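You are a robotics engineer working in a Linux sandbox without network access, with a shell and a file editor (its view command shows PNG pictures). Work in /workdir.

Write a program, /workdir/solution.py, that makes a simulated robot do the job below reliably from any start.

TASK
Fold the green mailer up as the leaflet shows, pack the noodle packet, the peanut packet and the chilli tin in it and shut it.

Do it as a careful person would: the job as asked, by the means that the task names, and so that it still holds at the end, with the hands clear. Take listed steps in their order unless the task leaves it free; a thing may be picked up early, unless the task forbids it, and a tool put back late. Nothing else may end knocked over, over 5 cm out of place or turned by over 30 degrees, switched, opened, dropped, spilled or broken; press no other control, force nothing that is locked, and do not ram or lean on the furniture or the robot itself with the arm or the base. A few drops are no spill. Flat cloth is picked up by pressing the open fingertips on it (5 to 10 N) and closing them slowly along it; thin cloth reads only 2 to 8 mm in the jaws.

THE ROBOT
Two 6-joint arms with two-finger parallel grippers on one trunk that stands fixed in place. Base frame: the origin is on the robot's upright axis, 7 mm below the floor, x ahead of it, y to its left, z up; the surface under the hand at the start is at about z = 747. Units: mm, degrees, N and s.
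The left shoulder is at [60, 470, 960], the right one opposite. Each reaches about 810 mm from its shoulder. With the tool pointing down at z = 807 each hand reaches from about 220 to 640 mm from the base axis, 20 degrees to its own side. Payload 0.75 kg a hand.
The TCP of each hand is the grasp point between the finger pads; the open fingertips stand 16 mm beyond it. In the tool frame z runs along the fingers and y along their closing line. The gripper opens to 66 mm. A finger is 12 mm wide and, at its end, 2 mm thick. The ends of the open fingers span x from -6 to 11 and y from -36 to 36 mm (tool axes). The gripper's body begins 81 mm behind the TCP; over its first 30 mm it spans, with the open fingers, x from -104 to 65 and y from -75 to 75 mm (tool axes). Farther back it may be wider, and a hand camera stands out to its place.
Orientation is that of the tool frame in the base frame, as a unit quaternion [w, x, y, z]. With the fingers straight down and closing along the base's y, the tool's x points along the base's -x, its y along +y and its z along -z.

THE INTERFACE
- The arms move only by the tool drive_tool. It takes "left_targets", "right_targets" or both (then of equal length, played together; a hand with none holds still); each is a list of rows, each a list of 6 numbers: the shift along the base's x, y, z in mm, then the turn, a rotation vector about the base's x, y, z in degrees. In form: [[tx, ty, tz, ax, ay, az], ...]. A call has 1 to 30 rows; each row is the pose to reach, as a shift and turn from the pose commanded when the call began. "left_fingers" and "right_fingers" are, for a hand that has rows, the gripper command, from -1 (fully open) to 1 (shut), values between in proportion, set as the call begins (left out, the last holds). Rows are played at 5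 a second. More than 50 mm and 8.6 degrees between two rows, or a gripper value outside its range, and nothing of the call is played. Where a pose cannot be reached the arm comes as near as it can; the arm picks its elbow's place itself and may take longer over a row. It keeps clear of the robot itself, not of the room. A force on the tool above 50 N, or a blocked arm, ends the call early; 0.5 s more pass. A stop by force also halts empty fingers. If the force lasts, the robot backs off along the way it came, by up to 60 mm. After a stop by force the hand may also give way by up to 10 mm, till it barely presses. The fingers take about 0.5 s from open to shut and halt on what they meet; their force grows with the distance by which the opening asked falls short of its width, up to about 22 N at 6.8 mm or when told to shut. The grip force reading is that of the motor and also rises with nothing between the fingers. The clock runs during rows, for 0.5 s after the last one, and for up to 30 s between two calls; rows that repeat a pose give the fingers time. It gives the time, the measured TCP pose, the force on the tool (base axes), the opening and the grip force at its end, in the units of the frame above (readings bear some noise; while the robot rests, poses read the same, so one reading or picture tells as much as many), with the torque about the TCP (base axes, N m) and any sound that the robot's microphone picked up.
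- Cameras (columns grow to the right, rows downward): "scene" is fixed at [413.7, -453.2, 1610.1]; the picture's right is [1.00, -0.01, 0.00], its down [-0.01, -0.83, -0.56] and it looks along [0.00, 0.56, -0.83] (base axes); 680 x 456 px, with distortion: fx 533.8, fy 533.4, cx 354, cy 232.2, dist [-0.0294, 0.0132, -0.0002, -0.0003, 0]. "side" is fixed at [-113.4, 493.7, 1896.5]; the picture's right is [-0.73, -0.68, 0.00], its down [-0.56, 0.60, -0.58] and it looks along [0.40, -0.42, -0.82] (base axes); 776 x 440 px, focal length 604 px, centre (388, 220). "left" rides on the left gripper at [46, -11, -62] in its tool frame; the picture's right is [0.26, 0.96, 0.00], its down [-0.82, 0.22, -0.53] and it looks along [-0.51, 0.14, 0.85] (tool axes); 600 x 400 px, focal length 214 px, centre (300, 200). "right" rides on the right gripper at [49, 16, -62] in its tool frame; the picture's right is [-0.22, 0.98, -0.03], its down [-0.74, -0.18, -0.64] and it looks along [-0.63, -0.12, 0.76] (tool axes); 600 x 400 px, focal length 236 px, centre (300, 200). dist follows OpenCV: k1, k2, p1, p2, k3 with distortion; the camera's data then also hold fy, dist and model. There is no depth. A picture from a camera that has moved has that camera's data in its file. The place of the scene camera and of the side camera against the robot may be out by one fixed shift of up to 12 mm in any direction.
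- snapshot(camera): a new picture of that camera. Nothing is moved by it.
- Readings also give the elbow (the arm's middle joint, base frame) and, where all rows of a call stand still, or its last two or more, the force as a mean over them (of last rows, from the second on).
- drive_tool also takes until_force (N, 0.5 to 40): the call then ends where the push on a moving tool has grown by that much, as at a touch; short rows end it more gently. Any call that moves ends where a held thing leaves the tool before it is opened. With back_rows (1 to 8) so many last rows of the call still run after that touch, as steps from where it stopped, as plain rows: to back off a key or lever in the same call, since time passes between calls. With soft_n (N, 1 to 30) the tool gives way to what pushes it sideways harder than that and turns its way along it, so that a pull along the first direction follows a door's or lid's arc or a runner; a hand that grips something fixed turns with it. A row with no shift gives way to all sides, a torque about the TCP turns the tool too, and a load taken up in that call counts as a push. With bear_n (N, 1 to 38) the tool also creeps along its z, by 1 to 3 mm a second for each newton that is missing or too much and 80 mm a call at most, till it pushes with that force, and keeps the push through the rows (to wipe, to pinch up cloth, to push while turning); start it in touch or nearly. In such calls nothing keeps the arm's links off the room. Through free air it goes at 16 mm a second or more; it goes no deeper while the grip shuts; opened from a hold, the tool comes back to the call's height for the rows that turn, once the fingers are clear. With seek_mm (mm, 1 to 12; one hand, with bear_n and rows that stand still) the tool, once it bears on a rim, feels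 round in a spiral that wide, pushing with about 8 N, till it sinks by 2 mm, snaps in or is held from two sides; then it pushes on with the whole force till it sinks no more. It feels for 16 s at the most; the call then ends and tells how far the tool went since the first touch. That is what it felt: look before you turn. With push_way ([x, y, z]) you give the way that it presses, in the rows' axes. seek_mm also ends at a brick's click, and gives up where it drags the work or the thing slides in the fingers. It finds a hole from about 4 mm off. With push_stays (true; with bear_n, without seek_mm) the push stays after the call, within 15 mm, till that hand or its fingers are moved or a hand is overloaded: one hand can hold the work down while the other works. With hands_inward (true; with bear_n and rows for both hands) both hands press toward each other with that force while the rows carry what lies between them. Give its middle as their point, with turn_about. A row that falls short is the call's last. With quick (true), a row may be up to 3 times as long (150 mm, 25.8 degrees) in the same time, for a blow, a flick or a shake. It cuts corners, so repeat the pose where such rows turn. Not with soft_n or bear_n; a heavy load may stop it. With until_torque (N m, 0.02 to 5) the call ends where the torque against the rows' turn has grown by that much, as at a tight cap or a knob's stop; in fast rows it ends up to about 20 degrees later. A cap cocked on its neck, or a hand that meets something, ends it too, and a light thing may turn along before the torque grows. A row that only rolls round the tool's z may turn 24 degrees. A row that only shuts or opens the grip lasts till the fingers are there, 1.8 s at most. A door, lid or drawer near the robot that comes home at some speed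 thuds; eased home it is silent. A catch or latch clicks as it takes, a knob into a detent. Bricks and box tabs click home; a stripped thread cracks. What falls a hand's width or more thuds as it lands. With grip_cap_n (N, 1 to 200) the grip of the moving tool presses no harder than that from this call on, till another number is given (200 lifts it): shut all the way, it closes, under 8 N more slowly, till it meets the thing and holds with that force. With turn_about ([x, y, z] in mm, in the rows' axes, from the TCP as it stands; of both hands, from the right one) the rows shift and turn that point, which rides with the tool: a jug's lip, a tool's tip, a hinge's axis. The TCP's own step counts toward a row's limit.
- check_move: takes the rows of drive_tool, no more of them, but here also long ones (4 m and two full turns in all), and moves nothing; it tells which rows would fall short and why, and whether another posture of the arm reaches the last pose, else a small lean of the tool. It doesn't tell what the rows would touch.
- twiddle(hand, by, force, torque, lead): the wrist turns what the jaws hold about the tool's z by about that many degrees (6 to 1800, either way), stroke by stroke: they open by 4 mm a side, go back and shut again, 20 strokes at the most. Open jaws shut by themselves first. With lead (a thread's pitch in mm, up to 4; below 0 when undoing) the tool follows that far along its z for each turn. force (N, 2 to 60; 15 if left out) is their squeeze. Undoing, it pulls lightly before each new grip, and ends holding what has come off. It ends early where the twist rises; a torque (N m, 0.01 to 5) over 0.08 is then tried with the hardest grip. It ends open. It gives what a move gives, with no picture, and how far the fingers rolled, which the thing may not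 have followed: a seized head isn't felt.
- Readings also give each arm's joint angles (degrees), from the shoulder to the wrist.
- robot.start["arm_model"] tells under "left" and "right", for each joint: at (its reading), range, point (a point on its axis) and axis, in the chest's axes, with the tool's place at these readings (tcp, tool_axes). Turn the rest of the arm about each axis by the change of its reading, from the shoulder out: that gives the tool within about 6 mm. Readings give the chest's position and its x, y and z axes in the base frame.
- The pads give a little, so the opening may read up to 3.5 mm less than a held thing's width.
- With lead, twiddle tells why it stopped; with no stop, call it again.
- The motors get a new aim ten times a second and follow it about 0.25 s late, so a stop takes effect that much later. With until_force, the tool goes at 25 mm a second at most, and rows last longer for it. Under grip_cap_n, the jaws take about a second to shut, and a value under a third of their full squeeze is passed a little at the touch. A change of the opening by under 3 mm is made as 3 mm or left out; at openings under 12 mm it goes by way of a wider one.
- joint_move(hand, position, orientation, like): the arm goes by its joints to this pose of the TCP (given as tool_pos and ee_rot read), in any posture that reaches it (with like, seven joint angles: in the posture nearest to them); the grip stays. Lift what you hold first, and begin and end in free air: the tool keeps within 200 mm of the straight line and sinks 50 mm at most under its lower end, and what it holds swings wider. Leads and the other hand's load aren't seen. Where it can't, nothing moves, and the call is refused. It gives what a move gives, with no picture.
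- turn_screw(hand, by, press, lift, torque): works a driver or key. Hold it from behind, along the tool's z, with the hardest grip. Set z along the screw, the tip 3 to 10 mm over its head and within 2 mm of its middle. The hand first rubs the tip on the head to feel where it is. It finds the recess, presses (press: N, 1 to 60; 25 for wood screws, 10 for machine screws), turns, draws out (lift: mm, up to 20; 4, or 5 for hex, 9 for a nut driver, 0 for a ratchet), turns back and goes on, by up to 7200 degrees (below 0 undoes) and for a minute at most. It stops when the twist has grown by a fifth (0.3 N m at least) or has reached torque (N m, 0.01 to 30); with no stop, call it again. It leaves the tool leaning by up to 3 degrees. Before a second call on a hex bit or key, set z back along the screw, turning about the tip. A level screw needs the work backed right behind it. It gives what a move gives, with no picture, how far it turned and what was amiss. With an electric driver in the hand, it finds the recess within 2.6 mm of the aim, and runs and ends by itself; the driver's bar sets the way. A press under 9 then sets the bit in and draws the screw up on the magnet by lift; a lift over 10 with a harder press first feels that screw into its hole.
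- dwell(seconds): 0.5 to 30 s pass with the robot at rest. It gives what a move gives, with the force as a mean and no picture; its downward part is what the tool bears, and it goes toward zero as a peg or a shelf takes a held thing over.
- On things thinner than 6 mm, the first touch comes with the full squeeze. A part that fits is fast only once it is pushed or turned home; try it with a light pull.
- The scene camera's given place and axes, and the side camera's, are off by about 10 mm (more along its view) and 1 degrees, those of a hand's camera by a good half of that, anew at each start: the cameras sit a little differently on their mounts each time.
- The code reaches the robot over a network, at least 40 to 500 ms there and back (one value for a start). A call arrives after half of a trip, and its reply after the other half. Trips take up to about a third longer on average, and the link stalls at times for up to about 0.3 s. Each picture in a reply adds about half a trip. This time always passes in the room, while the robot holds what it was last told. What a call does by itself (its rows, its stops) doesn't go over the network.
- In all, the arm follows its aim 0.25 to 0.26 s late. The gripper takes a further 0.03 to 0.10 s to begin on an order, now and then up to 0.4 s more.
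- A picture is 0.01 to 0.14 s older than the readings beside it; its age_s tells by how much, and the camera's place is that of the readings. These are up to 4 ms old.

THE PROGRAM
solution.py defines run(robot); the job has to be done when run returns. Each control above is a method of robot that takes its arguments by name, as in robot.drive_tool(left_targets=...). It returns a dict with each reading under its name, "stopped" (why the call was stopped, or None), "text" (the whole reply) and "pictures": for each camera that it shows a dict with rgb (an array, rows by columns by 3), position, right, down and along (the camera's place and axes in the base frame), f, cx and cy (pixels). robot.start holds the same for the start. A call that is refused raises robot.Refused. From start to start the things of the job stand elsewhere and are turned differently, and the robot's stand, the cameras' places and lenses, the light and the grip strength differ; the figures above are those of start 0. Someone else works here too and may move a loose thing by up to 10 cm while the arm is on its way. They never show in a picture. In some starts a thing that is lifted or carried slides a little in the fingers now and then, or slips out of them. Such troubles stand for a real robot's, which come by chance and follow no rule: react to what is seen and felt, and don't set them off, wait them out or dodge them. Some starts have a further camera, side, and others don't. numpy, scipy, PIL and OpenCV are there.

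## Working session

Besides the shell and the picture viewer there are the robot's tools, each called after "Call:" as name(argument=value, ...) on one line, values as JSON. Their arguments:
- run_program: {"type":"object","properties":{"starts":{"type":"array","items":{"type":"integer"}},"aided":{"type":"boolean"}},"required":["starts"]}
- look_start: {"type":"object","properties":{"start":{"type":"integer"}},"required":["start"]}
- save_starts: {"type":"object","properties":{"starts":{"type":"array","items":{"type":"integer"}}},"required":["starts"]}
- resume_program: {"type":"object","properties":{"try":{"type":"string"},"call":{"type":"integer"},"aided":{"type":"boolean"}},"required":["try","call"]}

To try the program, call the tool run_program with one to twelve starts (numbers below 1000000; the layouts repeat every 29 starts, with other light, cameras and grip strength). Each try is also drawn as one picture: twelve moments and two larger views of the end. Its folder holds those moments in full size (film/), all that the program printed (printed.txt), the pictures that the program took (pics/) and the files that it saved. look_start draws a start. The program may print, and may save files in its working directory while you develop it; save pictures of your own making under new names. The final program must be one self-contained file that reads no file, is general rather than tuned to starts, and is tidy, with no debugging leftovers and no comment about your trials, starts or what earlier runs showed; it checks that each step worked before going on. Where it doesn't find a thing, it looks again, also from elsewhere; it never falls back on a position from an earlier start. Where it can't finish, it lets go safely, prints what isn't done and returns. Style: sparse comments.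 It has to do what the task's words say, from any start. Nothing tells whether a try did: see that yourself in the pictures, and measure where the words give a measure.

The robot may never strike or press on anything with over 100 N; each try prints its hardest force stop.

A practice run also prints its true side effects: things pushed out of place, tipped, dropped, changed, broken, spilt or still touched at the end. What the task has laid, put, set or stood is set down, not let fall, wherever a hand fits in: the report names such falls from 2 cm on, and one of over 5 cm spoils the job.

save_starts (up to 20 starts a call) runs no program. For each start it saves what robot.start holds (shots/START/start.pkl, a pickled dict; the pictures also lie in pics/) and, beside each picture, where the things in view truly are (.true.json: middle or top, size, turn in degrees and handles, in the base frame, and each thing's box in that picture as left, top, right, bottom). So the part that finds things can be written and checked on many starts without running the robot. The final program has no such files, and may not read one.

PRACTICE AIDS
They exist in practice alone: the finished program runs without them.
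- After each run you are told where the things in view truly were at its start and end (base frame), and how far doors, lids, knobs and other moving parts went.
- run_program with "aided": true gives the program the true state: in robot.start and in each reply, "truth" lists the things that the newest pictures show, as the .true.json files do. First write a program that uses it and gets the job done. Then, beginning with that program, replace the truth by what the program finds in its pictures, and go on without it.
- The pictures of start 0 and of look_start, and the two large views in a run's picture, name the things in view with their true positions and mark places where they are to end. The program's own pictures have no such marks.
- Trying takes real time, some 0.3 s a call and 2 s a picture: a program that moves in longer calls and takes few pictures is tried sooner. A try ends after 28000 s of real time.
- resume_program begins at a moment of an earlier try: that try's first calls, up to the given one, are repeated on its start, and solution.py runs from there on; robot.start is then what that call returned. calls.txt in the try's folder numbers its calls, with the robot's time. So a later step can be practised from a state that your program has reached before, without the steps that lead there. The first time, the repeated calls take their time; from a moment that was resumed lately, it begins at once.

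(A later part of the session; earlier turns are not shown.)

```bash
cd /workdir && cmp solution.py keep/final_b.py && echo same && wc -l solution.py && cat dev/opts.txt && grep -n "def square_walls" -A40 src/*.py | head -120
```

```text
same
2083 solution.py
RESUME=('188_start221',1)
KEEP=0
def TRY(j):
    j.take(j.robot.dwell(seconds=0.5)); j.holder=None
    for s,a in j.arms.items(): a.rest(); a.overloads=0
    for s,a in j.arms.items(): j.swing(s,a.q)
    j.A={}; j.peek()
    j.mailer.state[:4]=j.M[:4]+j.bias
    for s in SIGN: j.mailer.fold(s,{'front ear':90,'back ear':90})
    for k,v in j.A.items(): j.mailer[k]=v
    for k in ['board']+[g.name for g in GOODS]: j.blocks[k]=j.blocks[k]._replace(middle=j.blocks[k].middle+(13,35,0))
    j.review('left','left outer','left top','left inner','left wing')
    j.clicks=0; j.roll_side('left'); j.square_walls(); j.seat('left'); j.hold('left',None,12); j.res('end')
_sq=Job.square_walls
def _square(s):
    s.res('before'); _sq(s); s.res('after')
Job.square_walls=_square
src/6_job.py:422:    def square_walls(self):
src/6_job.py-423-        """Draws the long walls upright while the left side is pinched; if they lean, their ears prop its top up."""
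src/6_job.py-424-        for wall, end in (("front", -1), ("back", 1)):
src/6_job.py-425-            self.hold("left", None, 8)
src/6_job.py-426-            self.perform("right", pinch_ear(end, 9))
src/6_job.py-427-            self.holder, self.mailer[wall] = None, 88
src/6_job.py-428-            self.hold("right", None, HOLD_EAR.force)
src/6_job.py-429-
src/6_job.py-430-    def seat(self, side):
src/6_job.py-431-        for grip, down in ((None, 10), (None, 16), (14, 18), (14, 20), (10, 20), (10, 22), (8, 22), (8, 22)):
src/6_job.py-432-            if self.clicks < 2:
src/6_job.py-433-                self.play_all(side, seat_tabs(side, grip, down))
src/6_job.py-434-        self.bear(side, 0)
src/6_job.py-435-        self.shift(side, [0 * Z] * 2, 26)
src/6_job.py-436-        with suppress(Stuck):
src/6_job.py-437-            self.look()
src/6_job.py-438-        self.play_all(side, press_top(side))
src/6_job.py-439-        if self.clicks < 2:
src/6_job.py-440-            raise Stuck("the tabs did not click")
src/6_job.py-441-        self.play_all(side, regrip(side))
src/6_job.py-442-
src/6_job.py-443-    def lock(self, side):
src/6_job.py-444-        self.clicks = 0
src/6_job.py-445-        for attempt in range(4):
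src/6_job.py-446-            try:
src/6_job.py-447-                if side == FLAT_WING.side and FLAT_WING.enough < self.mailer[FLAT_WING.name] < 40:
src/6_job.py-448-                    self.crease(FLAT_WING)
src/6_job.py-449-                self.roll_side(side)
src/6_job.py-450-                if attempt and side == "left":
src/6_job.py-451-                    self.square_walls()
src/6_job.py-452-                self.seat(side)
src/6_job.py-453-                self.hold(side, None, 12)
src/6_job.py-454-            except Stuck as mishap:
src/6_job.py-455-                print(f"locking the {side} side: {mishap}")
src/6_job.py-456-                self.back_off(side)
src/6_job.py-457-            if self.clicks >= 2:
src/6_job.py-458-                return
src/6_job.py-459-            self.mailer.fold(side, {part: 0.61 * max(0, self.mailer[f"{side} {part}"] - 15) for part in ("outer", "top", "inner")})
src/6_job.py-460-            self.clear_hands()
src/6_job.py-461-            self.review(side, side + " outer", side + " top", side + " inner", side + " wing")
src/6_job.py-462-        raise Stuck(f"the {side} side does not lock")
```

```bash
cd /workdir && diff -r keep/src_b src
```

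```text
diff -r keep/src_b/1_arms.py src/1_arms.py
328c328,329
<         stopped = reply["stopped"] or "".join(reply[key] for key in reply if "out of reach" in key)
---
>         short = {s: reply[key] for s in self.arms for key in reply if f"{s} hand out of reach" in key}
>         stopped = reply["stopped"] or "".join(short.values())
332c333
<         for s in self.arms if reply["stopped"] else rows[0] if stopped else ():
---
>         for s in self.arms if reply["stopped"] else short:
diff -r keep/src_b/4_moves.py src/4_moves.py
28a29
>     """A lid that lies low is taken farther out, to keep the hand off the table."""
30,31c31,32
<         R = rot(V, 90 - angle)
<         return touch(HALF_U * U + R @ [-inward, SIGN[side] * v, 105], R @ ori(-90 * SIGN[side], 72, 0))
---
>         R, low = rot(V, 90 - angle), max(0, 34 - angle)
>         return touch(HALF_U * U + R @ [-inward, SIGN[side] * v, 105 + 4 * low], R @ ori(-90 * SIGN[side], 72 - low, 0))
159,160c160,161
< def pinch_ear(back):
<     """Pinches the end of the right back ear and pulls it down, which draws its wall almost upright."""
---
> def pinch_ear(end, pull):
>     """Pinches the tip of a right ear and pulls it down, which draws its wall toward upright."""
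162c163
<         return touch((9, -90, z), side_hand("right", -2, 28))
---
>         return touch((9 * end, -90, z), side_hand("right", -2, 21 + 7 * end))
164c165
<     high = jaws(5 + np.clip((85 - back) / 1.1, 0, 10))
---
>     high = jaws(5 + pull)
344c345
< HOLD_EAR = Hold("right", lambda m: pinch_ear(m.rise()), 22)
---
> HOLD_EAR = Hold("right", lambda m: pinch_ear(1, np.clip((85 - m.rise()) / 1.1, 0, 10)), 22)
diff -r keep/src_b/6_job.py src/6_job.py
38c38,45
<         self.play(paths, {} if move.width is None else {side: move.width}, move.cap)
---
>         way = np.array([arm.q_aim] + [q for q, _ in paths[side]])
>         try:
>             self.play(paths, {} if move.width is None else {side: move.width}, move.cap)
>         except Stuck as stop:
>             if "robot's body" in str(stop):
>                 # From there, only the way that the hand came is known to be free.
>                 self.play({side: [(q, np.zeros(6)) for q in way[max(0, norm(way - arm.q).argmin() - 1)::-1]]})
>             raise
269c276
<             if mailer["back"] > 34 and mailer["lid"] < 20:
---
>             if mailer["back"] > 25 and mailer["lid"] < 20:
414a422,429
>     def square_walls(self):
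>         """Draws the long walls upright while the left side is pinched; if they lean, their ears prop its top up."""
>         for wall, end in (("front", -1), ("back", 1)):
>             self.hold("left", None, 8)
>             self.perform("right", pinch_ear(end, 9))
>             self.holder, self.mailer[wall] = None, 88
>             self.hold("right", None, HOLD_EAR.force)
> 
430c445
<         for _ in range(4):
---
>         for attempt in range(4):
434a450,451
>                 if attempt and side == "left":
>                     self.square_walls()
```

```bash
cd /workdir && sed -n 1,330p src/6_job.py
```

```text
# ---------------------------------------------------------------- the job

ROOM = 14


def apart(a, b):
    return norm((a - b) * [1, 1, 0, 2.5])


def placed(points, places):
    return points @ rot(Z, -places[..., 3]) + places[..., None, :3]


def sketches(tasks):
    """For each hand and its moves: the hand, a few poses and the jaws' opening."""
    return [(side, key_poses(moves), 54 if moves[0].width is None else moves[0].width) for side, moves in tasks]


class Job(Cell):
    """One hand always holds the mailer while the other folds."""

    holder = None
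    force = 0
    push = np.zeros(6)
    keep_clear = []

    def act(self, side, move):
        """Plays one move, while a hand that presses the blank down leans against its push."""
        arm, other = self.arms[side], self.arms[OTHER[side]]
        poses, hold = [arm.aim()], other.aim()
        for pose in move.poses:
            pose = self.mailer.to_base(pose)
            poses += between(poses[-1], pose, min(move.step, 12 / max(0.1, unit(poses[-1].p - pose.p)[2])), 7)
        paths = {side: arm.follow(poses[1:])}
        if self.holder == other.side and other.width > 25:
            shares = [(-0.5 * pose.push[:3] * [1, 1, 0], pose.p - hold.p) for pose in poses[1:]]
            paths[other.side] = [(other.q_aim, self.push + np.r_[f, np.cross(lever, f) * Z]) for f, lever in shares]
        way = np.array([arm.q_aim] + [q for q, _ in paths[side]])
        try:
            self.play(paths, {} if move.width is None else {side: move.width}, move.cap)
        except Stuck as stop:
            if "robot's body" in str(stop):
                # From there, only the way that the hand came is known to be free.
                self.play({side: [(q, np.zeros(6)) for q in way[max(0, norm(way - arm.q).argmin() - 1)::-1]]})
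            raise
        if not move.least <= arm.width <= move.most:
            raise Stuck("the fingers lost their hold")
        if norm(arm.pose().p - poses[-1].p) > move.slack:
            raise Stuck(f"the {side} hand was held off its way")

    def give_way(self, side, points, sizes=0):
        """Parks an idle arm that is near the points."""
        middles, radii = self.arms[side].balls(self.arms[side].q)
        if self.holder != side and (np.min(norm(points[..., None, :] - middles) - radii, -1) - sizes).min() < 12:
            self.park(side)

    def approach(self, side, moves, later=()):
        """Goes to where the moves begin, with the wrist in the posture that suits them and what comes later."""
        arm = self.arms[side]
        (_, room), (q, ahead) = (arm.ease(*self.mailer.to_base(key_poses(k))[:2]) for k in (moves, [*moves, *later]))
        q = q[np.argmax(np.minimum(room, 12) + np.minimum(ahead, 22) / 2 - norm(q[:, 0] - arm.q) / 100)]
        self.give_way(OTHER[side], *arm.balls(q))
        self.travel(side, q[0])

    def perform(self, side, moves, later=()):
        self.approach(side, moves, later)
        if not self.holder or not self.arms[self.holder].push.any():
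            self.renew_hold()
            self.look()
        self.play_all(side, moves)

    def renew_hold(self):
        if self.holder:
            self.bear(self.holder, self.force)
            self.push = self.arms[self.holder].push

    def grip(self, side):
        """Where a hand is on the mailer, turned as it was told to."""
        return self.mailer.from_base(Pose(self.arms[side].pose().p, self.arms[side].aim().R))

    def shift(self, side, ways, width=None, down=0):
        """Moves a hand from where it is, without turning it."""
        p, R, _ = self.grip(side)
        self.act(side, Move([touch(p + way, R, 0, -k * Z) for way, k in zip(ways, np.resize(down, len(ways)))], width))

    def bear(self, side, force):
        """Presses a hand down in stages and short of the force stop, which counts the joints' friction in."""
        arm, now = self.arms[side], -self.arms[side].push[2]
        goal = min(force * 0.8 ** arm.overloads, now + 15, max(10, now + 39 - arm.felt))
        self.shift(side, np.zeros((4, 3)), down=np.linspace(now, goal, 5)[1:])
        if now + 15 == goal < force:
            self.bear(side, force)

    def let_go(self, side):
        self.bear(side, 0)
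        self.arms[side].overloads = 0
        if self.arms[side].pinches():
            self.act(side, release(side, self.grip(side)))
        else:
            self.shift(side, [16 * (Z - self.grip(side).R[:, 2])])
        if self.holder == side:
            self.holder = None

    def hold(self, side, moves, force):
        """Takes hold of the mailer, and only then frees the other hand."""
        def miss():
            return norm((self.grip(side).p - moves[-1].poses[-1].p) * [1, 1, 2])

        if moves and (self.holder != side or miss() > 10):
            if self.holder == side:
                self.let_go(side)
            self.perform(side, moves, [Move(tip_up(side, moves[-1].poses[-1]))] * (moves[-1].width == 0))
        elif self.holder == side and self.force == force:
            return
        self.bear(side, force)
        if self.holder == OTHER[side]:
            self.let_go(self.holder)
        self.holder, self.force, self.push = side, force, self.arms[side].push
        self.look()
        if moves and miss() > (14 if force > 1 else 25):
            raise Stuck(f"the {side} hand has no good hold")

    def strain(self, places, side, keys, width):
        """By place of the mailer, how much a hand lacks of room to its limits, to things and to the table's edge."""
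        arm = self.arms[side]
        wrists = [arm.wrist()] if norm(keys.p - self.grip(side).p).min() < 20 else [0, 1]
        q, room = arm.ease(placed(keys.p, places), rot(Z, places[..., 3:]) @ keys.R)
        middles, radii = arm.balls(q[0], width)
        distances = [block.distance(middles) for block in self.blocks.values()]
        distances.append(PLATFORM.distance(arm.balls(q[0] - arm.offset, width)[0]))  # as the robot itself reckons
        gaps = [room.take(wrists, 0).max(0)] + [(distance - radii).min((-1, -2)) for distance in distances]
        over = np.where(middles[..., 2] < self.mailer["z"] + 10, self.overhang(middles), 0).max((-1, -2))
        return np.sum(np.clip([*(ROOM - np.array(gaps)), over], 0, None) ** 4, 0)

    def card_edges(self, places):
        return placed(self.mailer.local().cloud()[-len(EDGE_POINT) // 2::2], places)

    def card_gap(self, places):
        edges, board = self.card_edges(places), self.blocks["board"]
        return np.min([block.distance(edges) for block in (*self.blocks.values(), board._replace(half=board.half + 25 * Z))], (0, -1))

    def hardship(self, places, tasks):
        lacks = [self.overhang(placed(PANELS["base"].outline, places)).max(-1), 2 * (9 - self.card_gap(places))]
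        lacks += [2 * (74 - norm(self.card_edges(places)[..., :2] - p).min(-1)) for p in self.keep_clear]
        return np.sqrt(np.sum(np.clip(lacks, 0, None) ** 4, 0) + sum(self.strain(places, *task) for task in tasks)) / 10

    def least_hardship(self, tasks):
        return self.hardship(self.best_place(tasks), tasks)

    def way(self, places, bulges, count):
        """Places along bent ways from where the mailer is."""
        now, share = self.mailer.state[:4], np.linspace(0, 1, count)[:, None]
        return now + share * (places - now)[..., None, :] + 4 * share * (1 - share) * bulges[..., None, :]

    def toil(self, places, bulges):
        """What the ways cost the hand that carries the mailer, and what they cost in shoving things aside."""
        now, (p, R, _), way = self.mailer.state[:4], self.grip(self.holder), self.way(places, bulges, 11)
        points = (placed(p[None], way[..., ::2, :])[..., 0, :] - now[:3]) @ rot(Z, now[3])
        strain = self.strain(now, self.holder, Pose(points, rot(Z, way[..., ::2, 3] - now[3]) @ R), 9)
        shove = (min(5, self.card_gap(now)) - self.card_gap(way[..., 1:-1, :]).min(-1)).clip(0)
        return np.array([np.sqrt(strain) / 25 + apart(bulges, 0) / 100, shove + (shove / 4) ** 4])

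    def detour(self, place):
        """How to bend the way to a place; a long one needs a wide berth, since the mailer swings in the fingers."""
        def cost(bulges):
            lack = (berth - self.card_gap(self.way(place, bulges, len(berth)))).clip(0)
            return self.toil(place, bulges).sum(0) + np.mean(lack ** 2, -1) / 40

        berth = np.array([min(36, apart(place, self.mailer.state[:4]) * k * (1 - k)) for k in np.linspace(0, 1, 15)])
        return breed(cost, np.zeros(4), [50, 50, 0, 18], self.rng)

    def best_place(self, tasks, later=(), wider_searches=0):
        """The place for the mailer that leaves the hands most room and that it can be taken to."""
        now, straight, spread = self.mailer.state[:4], np.zeros(4), [80, 80, 0, 30]

        def cost(places, weights=(1, 0)):
            total = self.hardship(places, tasks) + apart(places, now) / 150
            if self.pinched():
                p, R, _ = self.grip(self.holder)
                total += np.sqrt(self.strain(places, self.holder, Pose(np.array([p, p - 45 * R[:, 2]]), np.array([R, R])), 9)) / 25
                total += weights @ self.toil(places, straight)
            return total + sum(np.minimum(self.strain(places, *task) ** 0.25, 30) for task in later) / 6

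        place = breed(cost, now, spread, self.rng)
        for _ in range(wider_searches):
            if self.hardship(place, tasks) > 50:
                places = np.array([place, breed(cost, now, [140, 140, 0, 30], self.rng)])
                place = places[cost(places).argmin()]
        if self.pinched() and self.toil(place, straight)[1] > 5 < self.toil(place, self.detour(place))[1]:
            return breed(lambda places: cost(places, (1, 1)), now, spread, self.rng)
        return place

    def pushes(self):
        """Ways of a fingertip against the free edges that lie on the table, and where they take the mailer."""
        local = self.mailer.local()
        (R, t), card = local.frames(), local.cloud()
        points, tree = turned(R[EDGE_PANEL], EDGE_POINT) + t[EDGE_PANEL], cKDTree(card * [1, 1, 0.3])
        free = (points[:, 2] < 1) & (tree.query(points + 16 * EDGE_OUT)[0] > 14)
        for along in (-16, 16):
            free &= tree.query(points + along * EDGE_ALONG - 3 * EDGE_OUT)[0] < 6.5
        points, inward = points[free][::2], -EDGE_OUT[free][::2]
        middle = card.mean(0) * [1, 1, 0]
        spin = np.cross(points - middle, inward) / np.mean(norm(card[card[:, 2] < 1] - middle) ** 2)
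        pace = 4 / norm(inward + np.cross(spin, points - middle))[:, None]
        places = [np.tile(self.mailer.state[:4], (len(points), 1))]
        for _ in range(30):
            shift = turned(rot(Z, places[-1][:, 3]), inward - np.cross(spin, middle))
            places.append(places[-1] + np.c_[shift, np.degrees(spin[:, 2])] * pace)
        return points, inward, np.stack(places, 1)

    def nudge(self, place):
        """Pushes the mailer toward a place with the shut fingertips; False if no push brings it nearer."""
        points, inward, places = self.pushes()
        gaps = self.card_gap(places)
        cost = apart(places, place) + 3 * np.maximum.accumulate((np.minimum(gaps[:, :1], 6) - gaps).clip(0), 1)
        gauges = {side: self.gauge(side) for side in SIGN}
        for i, k in zip(*np.unravel_index(np.argsort(cost, None), cost.shape)):
            if cost[i, k] > cost[i, 0] * 0.95 - 1:
                return False
            stage, gap, up = np.array([(0, 15, 70), (0, 15, 0), *[(n, 4, 0) for n in (*range(0, k, 4), k, k)],
                                       (k, 15, 3), (k, 15, 70)]).T
            turns = rot(Z, places[i, stage, 3])
            way = turned(turns, points[i] - np.outer(gap, inward[i]) + np.outer(up, Z)) + places[i, stage, :3]
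            for side in sorted(SIGN, key=lambda s: -SIGN[s] * (points[i, 1] - 60)):
                outward = atan2(*(way[0] - self.arms[side].chain.shoulder)[1::-1]) - self.mailer["yaw"]
                R = np.array([turns @ ori(outward, *angles) for angles in product((0, -20, 20, 36, -36), (0, 90, -90))])
                q, room = self.arms[side].ease(way, R)
                for wrist, n in np.argwhere(room > 6):
                    if any(map(self.arms[side].digs, q[wrist, n, 1:], unit(np.diff(way[1:-3], axis=0)))):
                        continue
                    gap = gauges[side](q[wrist, n], 0)[1]
                    if gap[:3, :, 2].min() > 10 and gap[..., 3].min() > ROOM and gap[..., 4:].min() > 4 and self.overhang(way).max() < 0:
                        if gap[..., 1].min() < 100 or self.arms[OTHER[side]].pose().p[2] < place[2] + 150:
                            self.park(OTHER[side])
                        self.travel(side, q[wrist, n, 0])
                        forces = (1.5 * turns @ inward[i] - 3.5 * Z) * (up == 0)[:, None]
                        poses = [self.mailer.from_base(touch(*pose, 0, f)) for *pose, f in zip(way, R[n], forces)]
                        with suppress(Stuck):
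                            self.act(side, Move(poses[:1] * 3 + poses, 0, step=18))
                            self.mailer.state[:4] = places[i, k]
                            return True
                        self.shift(side, [60 * Z])
                        self.look()
                        return False

    def drag(self, way, sides):
        """Slides the mailer along by the wall that a hand pinches; the other hand may ride along."""
        way = np.array([way[0], *way + [0, 0, 4, 0], way[-1]])
        grips = {side: touch(*self.grip(side)[:2], 0, -Z) for side in sides}
        paths = {side: self.arms[side].follow([Mailer(k).to_base(grip) for k in way]) for side, grip in grips.items()}
        if len(sides) == 1:
            self.give_way(OTHER[self.holder], placed(self.mailer.local().cloud(), way))
            self.give_way(OTHER[self.holder], *self.arms[self.holder].balls(np.array(paths[self.holder])[:, 0]))
        self.play(paths)
        self.mailer.state[:4] = way[-1]
        self.renew_hold()
        self.look()

    def carry(self, place, sides):
        """Takes the mailer to a place; since it swings in the fingers, it passes other things in stages."""
        now, bulge = self.mailer.state[:4], self.detour(place)
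        way = self.way(place, bulge, int(apart(place, now) / 14 + apart(bulge, 0) / 7) + 2)
        stops = np.linspace(0, len(way) - 1, 2 + len(way) // 10 * (self.card_gap(way).min() < 60), dtype=int)
        for a, b in zip(stops, stops[1:]):
            self.drag(way[a:b + 1] + np.linspace(now - way[a], 0, b + 1 - a), sides)

    def pinched(self):
        return self.holder and self.arms[self.holder].pinches()

    def handles(self):
        """The hands and moves by which the mailer can be pinched as it is now."""
        mailer, lean = self.mailer, self.mailer["back"] + 0.4 * self.mailer["lid"]
        if mailer["back"] < 8 and mailer["right wing"] > 14:
            yield "right", pinch_wing(mailer["right wing"])
        for side in ("right", "left"):
            if mailer["back"] > 25 and mailer["lid"] < 20:
                yield side, pinch_wall(side) if mailer[side + " top"] > 70 else pinch_lid(side, lean, mailer[side + " wing"])

    def make_room(self, *tasks, later=(), both=False):
        """Moves the mailer to where the hands can do the tasks, and if possible the later ones too."""
        tasks, later, now = sketches(tasks), sketches(later), self.mailer.state[:4]
        if self.hardship(now, tasks) < 4:
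            return
        for side, moves in self.handles():
            if not self.pinched() and self.strain(now, side, key_poses(moves), 44) < 12 ** 4:
                if self.hardship(now, tasks) < self.least_hardship(tasks) + 3:
                    return
                self.hold(side, moves, 1)
        place = self.best_place(tasks, later, 8 if self.pinched() else 0)
        for count in range(0, 12, 3 if self.pinched() else 1):
            if self.hardship(now, tasks) < self.hardship(place, tasks) + 3 + count or apart(now, place) < 5 + count:
                return
            if self.pinched():
                self.carry(place, SIGN if both else [self.holder])
                continue
            if self.holder:
                self.let_go(self.holder)
            if not self.nudge(place):
                return
            self.look()

    def back_off(self, side):
        """Frees a hand after a mishap, and renews the other's hold."""
        width = self.arms[side].width
        with suppress(Stuck):
            self.shift(side, [0 * Z, -45 * self.grip(side).R[:, 2] + 10 * Z], width + 30 if width > 0.5 else None)
        if self.holder == side:
            self.holder = None
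        with suppress(Stuck):
            self.renew_hold()

    def clear_hands(self):
        for side in sorted(SIGN, key=lambda s: s == self.holder):
            with suppress(Stuck):
                if self.arms[side].pose().p[2] < self.mailer["z"] + 150:
                    self.let_go(side)
            with suppress(Stuck):
                self.park(side)

    def review(self, side, *creases):
        """Looks at the creases with one hand drawn back or, if that is not enough, with both out of the way."""
        try:
            self.step_back(side)
            self.look(*creases)
        except Stuck:
            self.clear_hands()
            self.step_back(OTHER[side])
            self.look(*creases)

    def crease(self, fold, later=()):
```

```bash
cd /workdir && sed -n 140,260p src/4_moves.py; sed -n 330,350p src/4_moves.py; sed -n 330,422p src/6_job.py; cat tools/build.py
```

```text
    now = min(now, -24 if end > 0 else -30)
    first = ear(now - 15)
    behind = touch(first.p + 14 * end * U, first.R)
    near = beside(behind) if end > 0 else touch(behind.p + 70 * Z, first.R)
    return [Move([near, behind, first], 0, step=22),
            Move([ear(a) for a in [*np.arange(now, top, 10)] + [top] * 12]),
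            Move([ear(a) for a in range(top - 15, 40, -15)] + [beside(ear(45))])]


def nip_ear(side, end, wall, _):
    """Pinches an ear flat against its wall, so that it comes to rest square, and sets that wall upright."""
    def jaws(v, inward, angle=np.clip(wall, 72, 88)):
        R = rot(V, (90 - angle) * end)
        return touch(end * HALF_U * U + R @ [-end * inward, SIGN[side] * v, 45], R @ ori(-90 * SIGN[side], 72, 0))
    return [Move([jaws(150, 6), jaws(74, 6)], 40, step=15),
            Move([jaws(74, k) for k in (5, 4, 3, 2, 2, 2, 2, 2)] + [jaws(74, 2, 90)] * 4, 0, 14, least=2.5),
            Move([jaws(74, 5, 86), jaws(74, 9, 84), jaws(150, 9, 84)], 48)]


def pinch_ear(end, pull):
    """Pinches the tip of a right ear and pulls it down, which draws its wall toward upright."""
    def jaws(z):
        return touch((9 * end, -90, z), side_hand("right", -2, 21 + 7 * end))

    high = jaws(5 + pull)
    return [Move([jaws(85), jaws(25), high], 36), Move([high] * 6 + [jaws(5)] * 2, 0, least=0.8)]


def side_hand(side, tilt, lean):
    return rot(V, -lean) @ ori(-90 * SIGN[side], tilt, 90 * SIGN[side])


def tip_up(side, grip):
    """Poses in which a hand that pinches its side of the mailer tips the other side off the table."""
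    edge = SIGN[side] * HALF_V * V
    return [touch(edge + R @ (grip.p - edge), R @ grip.R, 0, -14 * Z) for R in rot(-SIGN[side] * U, np.linspace(0, 21, 7))]


def inner_wall(outer, bend, r, out):
    """(v, z) of a point outside the inner wall, which is bent by `bend` against the outer one."""
    return sum(length * np.array([cos(a), sin(a)]) for length, a in (
        (HALF_V, 0), (WALL, outer), (6.9, outer + bend / 2), (r, outer + bend), (out, outer + bend - 90)))


def roll_over(side, bends, lean, r=42, down=0):
    """One finger backs the outer wall while the other leads the inner wall round."""
    poses = []
    for bend in bends + bends[-1:] * 2:
        v, z = inner_wall(90, bend, r, 1.6)
        width, tilt = min(66, np.hypot(94.9 - v, z + r - WALL)), min(52, atan2(z + r - WALL, 94.9 - v))
        poses.append(touch((0, SIGN[side] * v, z), side_hand(side, tilt, lean), -SIGN[side] * width / 2, -down * Z))
    return Move(poses, width, step=12)


def behind_side(side, width, *stages):
    return Move([touch(np.r_[0, inner_wall(outer, bend, r, 2.5) * [SIGN[side], 1]], side_hand(side, tilt, 15),
                       -SIGN[side] * width / 2) for outer, bend, r, tilt in stages], width, step=15)


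def under_side(side):
    return [behind_side(side, 0, (35, 0, 125, 35), (14, 0, 90, 48)), behind_side(side, 0, (18, 0, 48, 50))]


def raise_side(side):
    return [behind_side(side, 30, (28, 8, 42, 50), (55, 14, 42, 52)),
            behind_side(side, 66, (65, 16, 42, 52), (80, 20, 42, 52), (90, 25, 42, 52)), roll_over(side, [45, 65, 80], 15)]


def raise_bent_side(side):
    last = roll_over(side, [65, 80], 15)
    p, R, _ = last.poses[0]
    return [Move([touch(p + (0, SIGN[side] * v, z), R) for v, z in ((85, 30), (85, 30), (60, 0))], 66, step=15), last]


def astride(side, down=0, tilt=-2, z=27):
    return touch((-3, 90.5 * SIGN[side], z), side_hand(side, tilt, 24), 0, -down * Z)


def finish_roll(side):
    return [roll_over(side, [100], 20), roll_over(side, [115], 26),
            *[roll_over(side, [bend], 27, 41, 2) for bend in (135, 150, 163)]]


def squeeze_side(side):
    """Pinches the rolled wall with a rocking motion that lifts its foot over the floor."""
    return [Move([astride(side, 0, -7, 20)] * 2, 23), Move([astride(side, 0, tilt, 20) for tilt in (-7, -7, -7, -5, -3, 0, 0, 0)], 0)]


def seat_tabs(side, grip=None, down=10):
    """Rocks the pinching fingers out and in again, so that the inner one draws the tabs down."""
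    return [Move([astride(side, down, tilt, 20) for tilt in tilts], 0, cap)
            for tilts, cap in (((0, 0, 0, 4, 8, 8), grip), ((8, 8, 4, 0, -4, -7, -7, -7), None))]


def press_top(side):
    over = astride(side, z=86)
    return [Move([astride(side)] * 3 + [over], 26), Move([over] * 3, 0),
            Move([astride(side, z=70)] + [astride(side, down, z=66) for down in (0, 4, 8, 12, 16, 16, 16, 8, 0)] + [over], step=8),
            Move([over] * 3, 26)]


def regrip(side):
    return [Move([astride(side)] * 3, 26, step=15), Move([astride(side)] * 4, 0)]


def poised(grasp):
    """Where a hand waits before a grasp, with the thing in its camera's sight."""
    return grasp.p + turned(grasp.R, [22, 0, -80])


def pick_up(grasp, width):
    first, near, above = (touch(p, grasp.R) for p in (poised(grasp), grasp.p + 22 * Z, grasp.p + 75 * Z))
    return [Move([first, near], width + 14), Move([grasp], step=6),
            Move([grasp] * 8, 0, 5, least=width - 14), Move([above], step=15, least=width - 14)]


def set_down(place, width=44):
    above = touch(np.r_[place.p[:2] - 25 * place.R[:2, 2], 118], place.R)
    return [Move([above], least=20), Move([above, place], step=10, least=20), Move([place] * 3, width + 10), Move([above], step=20)]



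class Hold(namedtuple("Hold", "side moves force")):
    """The hand that holds the mailer, the moves that take it there, and how hard it presses down."""

    def task(self, mailer):
        return self.side, self.moves(mailer)


HOLD_BASE = Hold("left", lambda m: press_down(-19, 70, ori(-77, 50, 0), 60), 27)
HOLD_WING = Hold("left", lambda m: press_down(160, 105, ori(-55, 56, 0), 36), 27)
HOLD_WING_ROOT = Hold("left", lambda m: press_down(124, 100, ori(-62, 56, 0), 60), 27)
HOLD_FLAT_EAR = Hold("left", lambda m: press_down(81, 104, ori(-62, 54, 0), 60), 27)
HOLD_ASIDE = Hold("left", lambda m: press_down(-20, 146, ori(-86, 40, 0), 62), 27)
HOLD_OUTER = Hold("left", lambda m: press_down(18, 114, ori(-86, 40, 0), 40), 27)
HOLD_EAR = Hold("right", lambda m: pinch_ear(1, np.clip((85 - m.rise()) / 1.1, 0, 10)), 22)
HOLD_LEFT = Hold("left", lambda m: pinch_wall("left"), 17)
HOLD_RIGHT = Hold("right", lambda m: pinch_wall("right"), 17)
HOLD_RIM = Hold("left", lambda m: press_rim(), 12)

# The tin and the peanuts go side by side on the floor, and the noodles across both.
    def crease(self, fold, later=()):
        """Repeats a fold till its crease stays folded."""
        def strain(hold):
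            return max(self.strain(mailer.state[:4], *sketches([hold.task(mailer)])[0]), (ROOM - 4) ** 4)

        mailer, (name, side, moves, hold, expected, enough, spares, effects) = self.mailer, fold
        for attempt in range(9):
            mailer.misses, most = attempt, max(mailer[name], expected) + 8
            try:
                if self.holder != hold.side and hold.moves(mailer)[-1].width == 0:
                    self.make_room(hold.task(mailer))
                    self.hold(*hold.task(mailer), hold.force)
                for _ in range(2 if spares else 1):
                    self.make_room((side, moves(mailer)), hold.task(mailer), later=later)
                    hold = min([fold.hold, *spares], key=strain)
                self.hold(*hold.task(mailer), hold.force)
                self.perform(side, moves(mailer))
                for key, angle in [(name, expected), *effects]:
                    mailer[key] = angle
            except Stuck as mishap:
                print(f"folding the {name}: {mishap}")
                self.back_off(side)
            self.review(side, name)
            mailer[name] = min(mailer[name], most)
            if (mailer[name] - enough) * np.sign(expected - enough) >= -0.04 * min(attempt, 4) * enough:
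                return
        raise Stuck(f"the {name} does not stay folded")

    def creases(self, folds, ahead=()):
        for i, fold in enumerate(folds):
            mailer, later = Mailer(self.mailer.state), []
            for before, coming in zip([*folds, *ahead][i:i + 3], [*folds, *ahead][i + 1:]):
                mailer[before.name] = before.expected
                later += coming.tasks(mailer)
            self.crease(fold, later)

    def play_all(self, side, moves):
        for move in moves:
            self.act(side, move)

    def scoop(self, side, later):
        """Gets a finger under a flat side while the holding hand tips the mailer."""
        beside, under = under_side(side)
        self.perform(side, [beside], later)
        tipped = tip_up(self.holder, self.grip(self.holder))
        self.act(self.holder, Move(tipped))
        try:
            self.act(side, under)
        finally:
            self.act(self.holder, Move(tipped[::-1]))
            self.renew_hold()
        self.mailer[side + " outer"] = 28
        self.look(side + " outer")
        if self.mailer[side + " outer"] < 12:
            raise Stuck("the side does not lie on the finger")

    def roll_side(self, side):
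        """Rolls a side wall over the ears and pinches it shut."""
        mailer, other = self.mailer, OTHER[side]
        bent = mailer[side + " top"] + mailer[side + " inner"] > 50
        lift = raise_bent_side(side) if bent else under_side(side) + raise_side(side)
        finish = finish_roll(side) + seat_tabs(side)
        if side == "left" and (self.holder != other or self.grip(other).p[0] < 5.5 or abs(mailer.rise() - 85.5) > 4):
            if self.holder == other:
                self.let_go(other)
            mailer["back"] = 81
            self.look()
        if side == "left" or self.holder != other:
            hold = HOLD_EAR if side == "left" else HOLD_LEFT
            self.hold(*hold.task(mailer), hold.force)
        tipping = (other, [Move(tip_up(other, self.grip(other)), 9)])
        ahead = finish
        if self.least_hardship(sketches([(side, lift + finish), tipping])) > 10:
            # The mailer can come nearer to this arm only once the side is off the table.
            ahead = [Move([Pose(pose.p + 90 * SIGN[side] * V, pose.R) for pose in move.poses]) for move in finish]
        self.make_room((side, lift + ahead), tipping)
        if bent:
            self.perform(side, lift, ahead)
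        else:
            self.scoop(side, lift + ahead)
            self.play_all(side, raise_side(side))
        mailer.fold(side, {"outer": 90, "top": 67, "inner": 12, "back ear": 90, "front ear": 90})
        self.make_room((side, finish), (other, [Move([self.grip(other)], 9)]), both=True)
        self.play_all(side, finish_roll(side))
        for _ in range(7):
            if self.arms[side].width > 10:
                self.play_all(side, squeeze_side(side))
        if self.arms[side].width > 12:
            raise Stuck("the wall does not close")
        mailer.fold(side, {"top": 81, "inner": 99})
        mailer["back"] = mailer["front"] = 86 if side == "left" else 89

    def square_walls(self):
import glob,sys
parts=[open(f).read().rstrip('\n') for f in sorted(glob.glob('/workdir/src/[0-9]*.py'))]
code='\n\n\n'.join(parts)+'\n'
open('/workdir/dev/prog.py','w').write(code)
if len(sys.argv)>1:
    tail='' if sys.argv[1]=='final' else '\n\n'+'\n'.join(sys.argv[2:])+'\n'+open('/workdir/dev/tail.py').read()
    open('/workdir/solution.py','w').write(code+tail)
```

```bash
cd /workdir && sed -i 's/self.perform("right", pinch_ear(end, 9))/self.perform("right", pinch_ear(end, 5.5))/; s/self.holder, self.mailer\[wall\] = None, 88/self.holder, self.mailer[wall] = None, 87/' src/6_job.py && grep -n "def release" -A16 src/4_moves.py && python3 tools/build.py dev "$(cat dev/opts.txt)"
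```

```text
43:def release(side, grip):
44-    out = grip.p - 62 * grip.R[:, 2]
45-    return Move([touch(p, grip.R) for p in (grip.p, grip.p, out + 8 * Z, out + 25 * Z + 30 * SIGN[side] * V)], 28)
46-
47-
48-def free_edge(name, u, v, roll):
49-    """Poses with the outer fingertip against the cut edge of a panel, by the panel's angle."""
50-    _, pivot, way, _ = PANELS[name]
51-
52-    def edge(angle, inward=0, down=0, out=2, up=0, tilt=7):
53-        point = pivot + rot(np.cross(way, Z), angle) @ ((u, v, 0) - pivot) + out * way + up * Z
54-        return touch(point, ori(atan2(-way[1], -way[0]), tilt, roll), 33 * np.sign(roll), -inward * way - down * Z)
55-    return edge
56-
57-
58-def prise(edge, force, lift, width, least):
59-    """Sets a fingertip on the table, closes it softly against the edge and lifts that by friction."""
```

Call:
resume_program(try="182_start221", call=568, aided=true)

```text
start 221: the program ran to its end; ended at 1054 s after 87 calls; force stops 0; side effects: kit box left side is still touched; kit box left inner is still touched; picture: runs/190_start221/film.png
truly, at the start (base frame, mm): green mailer middle [239.0, -179.0, 737.0], turned -102.0 degrees; noodle packet middle [289.0, 149.0, 753.0], turned 81.0 degrees; green mailer inside top [243.0, -180.0, 739.0], turned -102.0 degrees; peanut packet middle [394.0, 153.0, 752.0], turned -53.0 degrees; chilli tin middle [460.0, 112.0, 753.0], turned 160.0 degrees; small goods board middle [385.0, 134.0, 740.0], turned -99.0 degrees; green mailer left inner wall middle [278.0, 11.0, 737.0], turned to 0.0 degrees (shut 90.0, open 0.0); green mailer left wall top middle [271.0, -22.0, 737.0], turned to 0.0 degrees (shut 90.0, open 0.0); green mailer back wall middle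 [325.0, -197.0, 737.0], turned to -0.0 degrees (shut 90.0, open 0.0); green mailer lid middle [410.0, -214.0, 737.0], turned to -0.0 degrees (shut 90.0, open 0.0); green mailer left outer wall middle [264.0, -56.0, 737.0], turned to -0.0 degrees (shut 90.0, open 0.0); green mailer left back ear middle [347.0, -84.0, 737.0], turned to 0.0 degrees (shut 90.0, open 0.0); green mailer right lid wing middle [389.0, -317.0, 737.0], turned to 0.0 degrees (shut 90.0, open 0.0); green mailer left lid wing middle [431.0, -111.0, 737.0], turned to 0.0 degrees (shut 90.0, open 0.0); green mailer right back ear middle [300.0, -309.0, 737.0], turned to 0.0 degrees (shut 90.0, open 0.0); green mailer tuck flap middle [491.0, -231.0, 737.0], turned to -0.0 degrees (shut 90.0, open 0.0)
truly, at the end (base frame, mm): green mailer middle [352.0, -112.0, 737.0], turned -93.0 degrees; noodle packet middle [307.0, 205.0, 753.0], turned 71.0 degrees; green mailer inside top [356.0, -112.0, 739.0], turned -93.0 degrees; peanut packet middle [410.0, 189.0, 752.0], turned -64.0 degrees; chilli tin middle [468.0, 137.0, 753.0], turned 149.0 degrees; green mailer left inner wall middle [356.0, -25.0, 771.0], turned to 102.6 degrees (shut 90.0, open 0.0); green mailer left outer wall middle [356.0, -19.0, 769.0], turned to 90.3 degrees (shut 90.0, open 0.0); green mailer left wall top middle [356.0, -22.0, 801.0], turned to 77.7 degrees (shut 90.0, open 0.0); green mailer left front ear middle [324.0, -21.0, 768.0], turned to 89.9 degrees (shut 90.0, open 0.0); green mailer right front ear middle [316.0, -200.0, 768.0], turned to 91.4 degrees (shut 90.0, open 0.0); green mailer right lid wing middle [405.0, -220.0, 856.0], turned to 3.8 degrees (shut 90.0, open 0.0); green mailer right back ear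 middle [381.0, -202.0, 769.0], turned to 91.4 degrees (shut 90.0, open 0.0); green mailer right outer wall middle [346.0, -237.0, 738.0], turned to 0.3 degrees (shut 90.0, open 0.0); green mailer front wall middle [295.0, -109.0, 769.0], turned to 89.6 degrees (shut 90.0, open 0.0); green mailer left lid wing middle [422.0, -10.0, 856.0], turned to -14.4 degrees (shut 90.0, open 0.0); green mailer back wall middle [410.0, -114.0, 769.0], turned to 87.4 degrees (shut 90.0, open 0.0)
truly, parts that move: green mailer left inner wall turns from 90 (shut) to 0 (open) degrees: 0 at the start, 0 to 121.8 on the way, 102.6 at the end; green mailer left wall top turns from 90 (shut) to 0 (open) degrees: 0 at the start, 0 to 79.7 on the way, 77.7 at the end; green mailer back wall turns from 90 (shut) to 0 (open) degrees: -0 at the start, -0 to 87.6 on the way, 87.4 at the end; green mailer lid turns from 90 (shut) to 0 (open) degrees: -0 at the start, -0 to 4.7 on the way, 4.7 at the end; green mailer left outer wall turns from 90 (shut) to 0 (open) degrees: -0 at the start, -0 to 90.6 on the way, 90.3 at the end; green mailer left back ear turns from 90 (shut) to 0 (open) degrees: 0 at the start, 0 to 92.1 on the way, 89.8 at the end; green mailer right lid wing turns from 90 (shut) to 0 (open) degrees: 0 at the start, 0 to 3.8 on the way, 3.8 at the end; green mailer left lid wing turns from 90 (shut) to 0 (open) degrees: 0 at the start, -14.4 to 0 on the way, -14.4 at the end
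marks 0:0 1:539 2:626 sim 1053 real 276
```

```bash
cd /workdir && cp keep/final_b.py solution.py && tail -c 5000 runs/190_start221/printed.txt | cut -c1-330
```

```text
marks 0:0 1:539 2:626 sim 1053 real 276
```

```bash
cd /workdir && ls runs/190_start221 | head -20; ls runs/190_start221/* | head -40; for f in runs/190_start221/*.txt; do echo $f; wc $f; done
```

```text
calls.txt
film
film.png
log.txt
marks.pkl
pics
printed.txt
solution.py
spots.pkl
runs/190_start221/calls.txt
runs/190_start221/film.png
runs/190_start221/log.txt
runs/190_start221/marks.pkl
runs/190_start221/printed.txt
runs/190_start221/solution.py
runs/190_start221/spots.pkl

runs/190_start221/film:
00_945s.png
01_948s.png
02_952s.png
03_960s.png
04_968s.png
05_995s.png
06_1011s.png
07_1025s.png
08_1026s.png
09_1037s.png
10_1054s.png
11_1054s.png

runs/190_start221/pics:
624_right.json
624_right.png
628_scene.json
628_scene.png
629_right.json
629_right.png
630_left.json
630_left.png
631_side.json
631_side.png
633_scene.json
633_scene.png
634_side.json
634_side.png
635_left.json
635_left.png
636_right.json
runs/190_start221/calls.txt
  655  2620 14453 runs/190_start221/calls.txt
runs/190_start221/log.txt
  66  478 3997 runs/190_start221/log.txt
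runs/190_start221/printed.txt
 1  8 40 runs/190_start221/printed.txt
```

```bash
cd /workdir && cat runs/190_start221/log.txt | cut -c1-300
```

```text
#539 0s RESUMED 188_start221 off 204.8
#539 971s STEP 1 raising the back wall
#546 948s PEEK Ltop:43 Rtop:0 M=347,-111,737,-2,0 Rwing=4 Ltop=43 Linner=69 Lwing=-14 Rbe=92 Rfe=92 tuck=9 noodle=307,205,753,71,0 peanut=410,189,752,-64,0 chilli=468,137,753,149,0
#547 950s   go1 l(-63,157,243) e(0,1,-2) L(0,0,-1) w56 Louter=52 lid=5
#551 950s look (349,-110,737,-2) d(0,0,0,-0) err(0,0,0,-0) Louter:52/52 Ltop:47/43 Linner:67/69 Lwing:-15/-14 front:73/82
#555 950s look (349,-110,737,-2) d(0,0,0,0) err(0,0,0,-0) front:73/82
#558 960s   go3 r(8,-91,84) e(-1,-1,-1) L(-1,-1,5) w28 back=78
#561 960s look (349,-110,737,-2) d(0,0,0,-0) err(0,0,0,-0) front:73/82 back:81/78
#562 963s   r(9,-91,5) e(0,-1,-1) L(1,1,-3) w36
#563 965s   r(10,-88,5) e(1,2,0) L(-2,-2,1) w2 M=349,-110,737,-2,0
#564 967s   r(10,-89,5) e(0,-1,-1) L(-3,-2,-15) w2
#565 968s   r(10,-89,4) e(0,0,-0) L(-2,-2,-25) w2
#568 968s look (351,-110,737,-2) d(1,0,0,-0) err(1,1,0,-0) front:73/82
#568 968s PLACE (351,-110,737,-2)
#569 974s   go1 l(6,158,93) e(-1,0,-0) L(3,-4,-3) w56
#570 975s   l(8,133,65) e(1,1,2) L(7,-10,-7) w66
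#571 978s   l(13,73,53) e(6,4,1) L(1,-4,1) w66 Louter=91
#572 979s   l(10,74,42) e(3,3,-1) L(-6,8,4) w63 Louter=81
#573 981s   l(10,74,38) e(4,2,1) L(-53,82,32) w53 Ltop=47 Linner=75 Louter=86
#574 984s   l(3,77,28) e(0,1,-3) L(-1,1,0) w40 M=349,-112,737,-2,0 Ltop=54 Linner=89 Louter=88 Lbe=89
#575 985s   l(1,80,25) e(-1,1,-2) L(-1,1,1) w31 Ltop=58 Linner=96 Lfe=90
#576 986s   l(1,83,24) e(0,-1,0) L(-3,4,3) w23 Linner=105
#577 988s   l(-3,85,25) e(0,-6,5) L(-4,8,5) w23 Linner=108
#578 990s   l(-2,88,25) e(1,-3,5) L(1,-2,-4) w8 Linner=122 Louter=90 back=80
#579 990s RES before 82.1 80.5 90.4 57.6 121.8
#580 992s   l(-2,88,25) e(0,0,-0) L(0,0,-9) w8
#581 993s   r(9,-90,5) e(0,0,0) L(3,3,-1) w2
#582 995s   r(-21,-117,85) e(-1,2,0) L(1,0,-4) w28
#584 995s look (352,-112,737,-2) d(1,-2,0,-0) err(0,1,0,-1) front:86/82 back:86/81
#587 1003s   go3 r(-9,-91,84) e(0,-1,-1) L(-1,0,1) w28 Linner=120
#588 1006s   r(-10,-90,10) e(-1,0,-0) L(2,1,-1) w36
#589 1008s   r(-8,-90,8) e(1,0,3) L(-1,0,-2) w2 M=351,-112,737,-2,0 Ltop=61 front=84
#590 1009s   r(-8,-91,3) e(0,-2,-5) L(-5,-4,-1) w2 Rfe=89 front=90
#591 1011s   r(-8,-91,3) e(1,0,-0) L(0,0,-22) w2 F37
#593 1011s look (353,-111,737,-2) d(1,1,0,-0) err(0,1,0,-1) front:87/90 back:86/81
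#594 1013s   l(-4,90,25) e(0,0,0) L(0,0,-9) w8
#595 1014s   r(-8,-92,3) e(0,0,0) L(0,0,0) w2
#596 1016s   r(-24,-118,89) e(-1,1,1) L(1,0,-4) w28
#598 1016s look (354,-112,737,-2) d(1,0,0,0) err(0,1,0,-1) front:87/90 back:86/82
#599 1018s   go1 r(8,-91,84) e(-1,-1,-1) L(4,3,-1) w28
#600 1020s   r(9,-90,10) e(0,0,-1) L(0,0,2) w36
#601 1022s   r(10,-87,9) e(1,3,4) L(5,3,-8) w2 Rfe=93 back=83
#602 1024s   r(8,-89,5) e(-2,-2,-4) L(-3,-2,-9) w2 back=87
#603 1025s   r(8,-89,4) e(0,0,-0) L(0,0,-28) w2 F33
#605 1025s look (354,-112,737,-2) d(0,0,0,0) err(1,1,0,-1) front:87/90
#606 1025s RES after 89.8 87.6 90.3 62.0 117.7
#607 1028s   l(-3,89,24) e(0,-2,4) L(2,-2,-16) w10
#608 1030s   l(-2,91,23) e(1,0,3) L(0,0,-10) w9 Ltop=73 Linner=108
#609 1032s   l(-2,90,22) e(1,-1,2) L(2,-4,-21) w10
#610 1034s ! click, click  Ltop=80 Linner=101
#610 1034s   l(-1,91,21) e(2,0,1) L(0,0,-16) w9
#611 1036s   l(-2,91,22) e(0,0,1) L(2,-3,-3) w9
#612 1036s   l(-1,91,21) e(0,1,-1) L(0,0,0) w26
#614 1036s look (354,-111,737,-2) d(1,1,0,-0) err(0,1,0,-0) front:87/90
#615 1039s   l(-4,91,87) e(-1,0,1) L(1,-2,-0) w26
#616 1040s   l(-1,89,88) e(2,-2,2) L(-3,4,2) w0
#617 1043s   l(-4,91,84) e(-1,0,-2) L(-1,1,1) w0
#618 1045s   l(-4,91,85) e(-1,0,-1) L(1,-1,-1) w26
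#619 1047s   l(-3,91,29) e(0,0,2) L(-2,3,3) w26
#620 1048s   l(-3,90,28) e(0,0,1) L(-3,5,4) w9
#621 1050s   l(-3,90,28) e(0,0,-0) L(-2,3,-10) w9 Ltop=78
#622 1051s   r(8,-89,5) e(0,0,0) L(2,2,-3) w2
#623 1053s   r(-21,-115,84) e(1,1,-1) L(-2,-2,-0) w28
#625 1053s look (354,-110,737,-2) d(0,1,0,0) err(0,1,0,-0) front:87/90
#626 1053s RES end 89.6 87.4 90.3 77.7 102.6
PRINT marks 0:0 1:539 2:626 sim 1053 real 276
```

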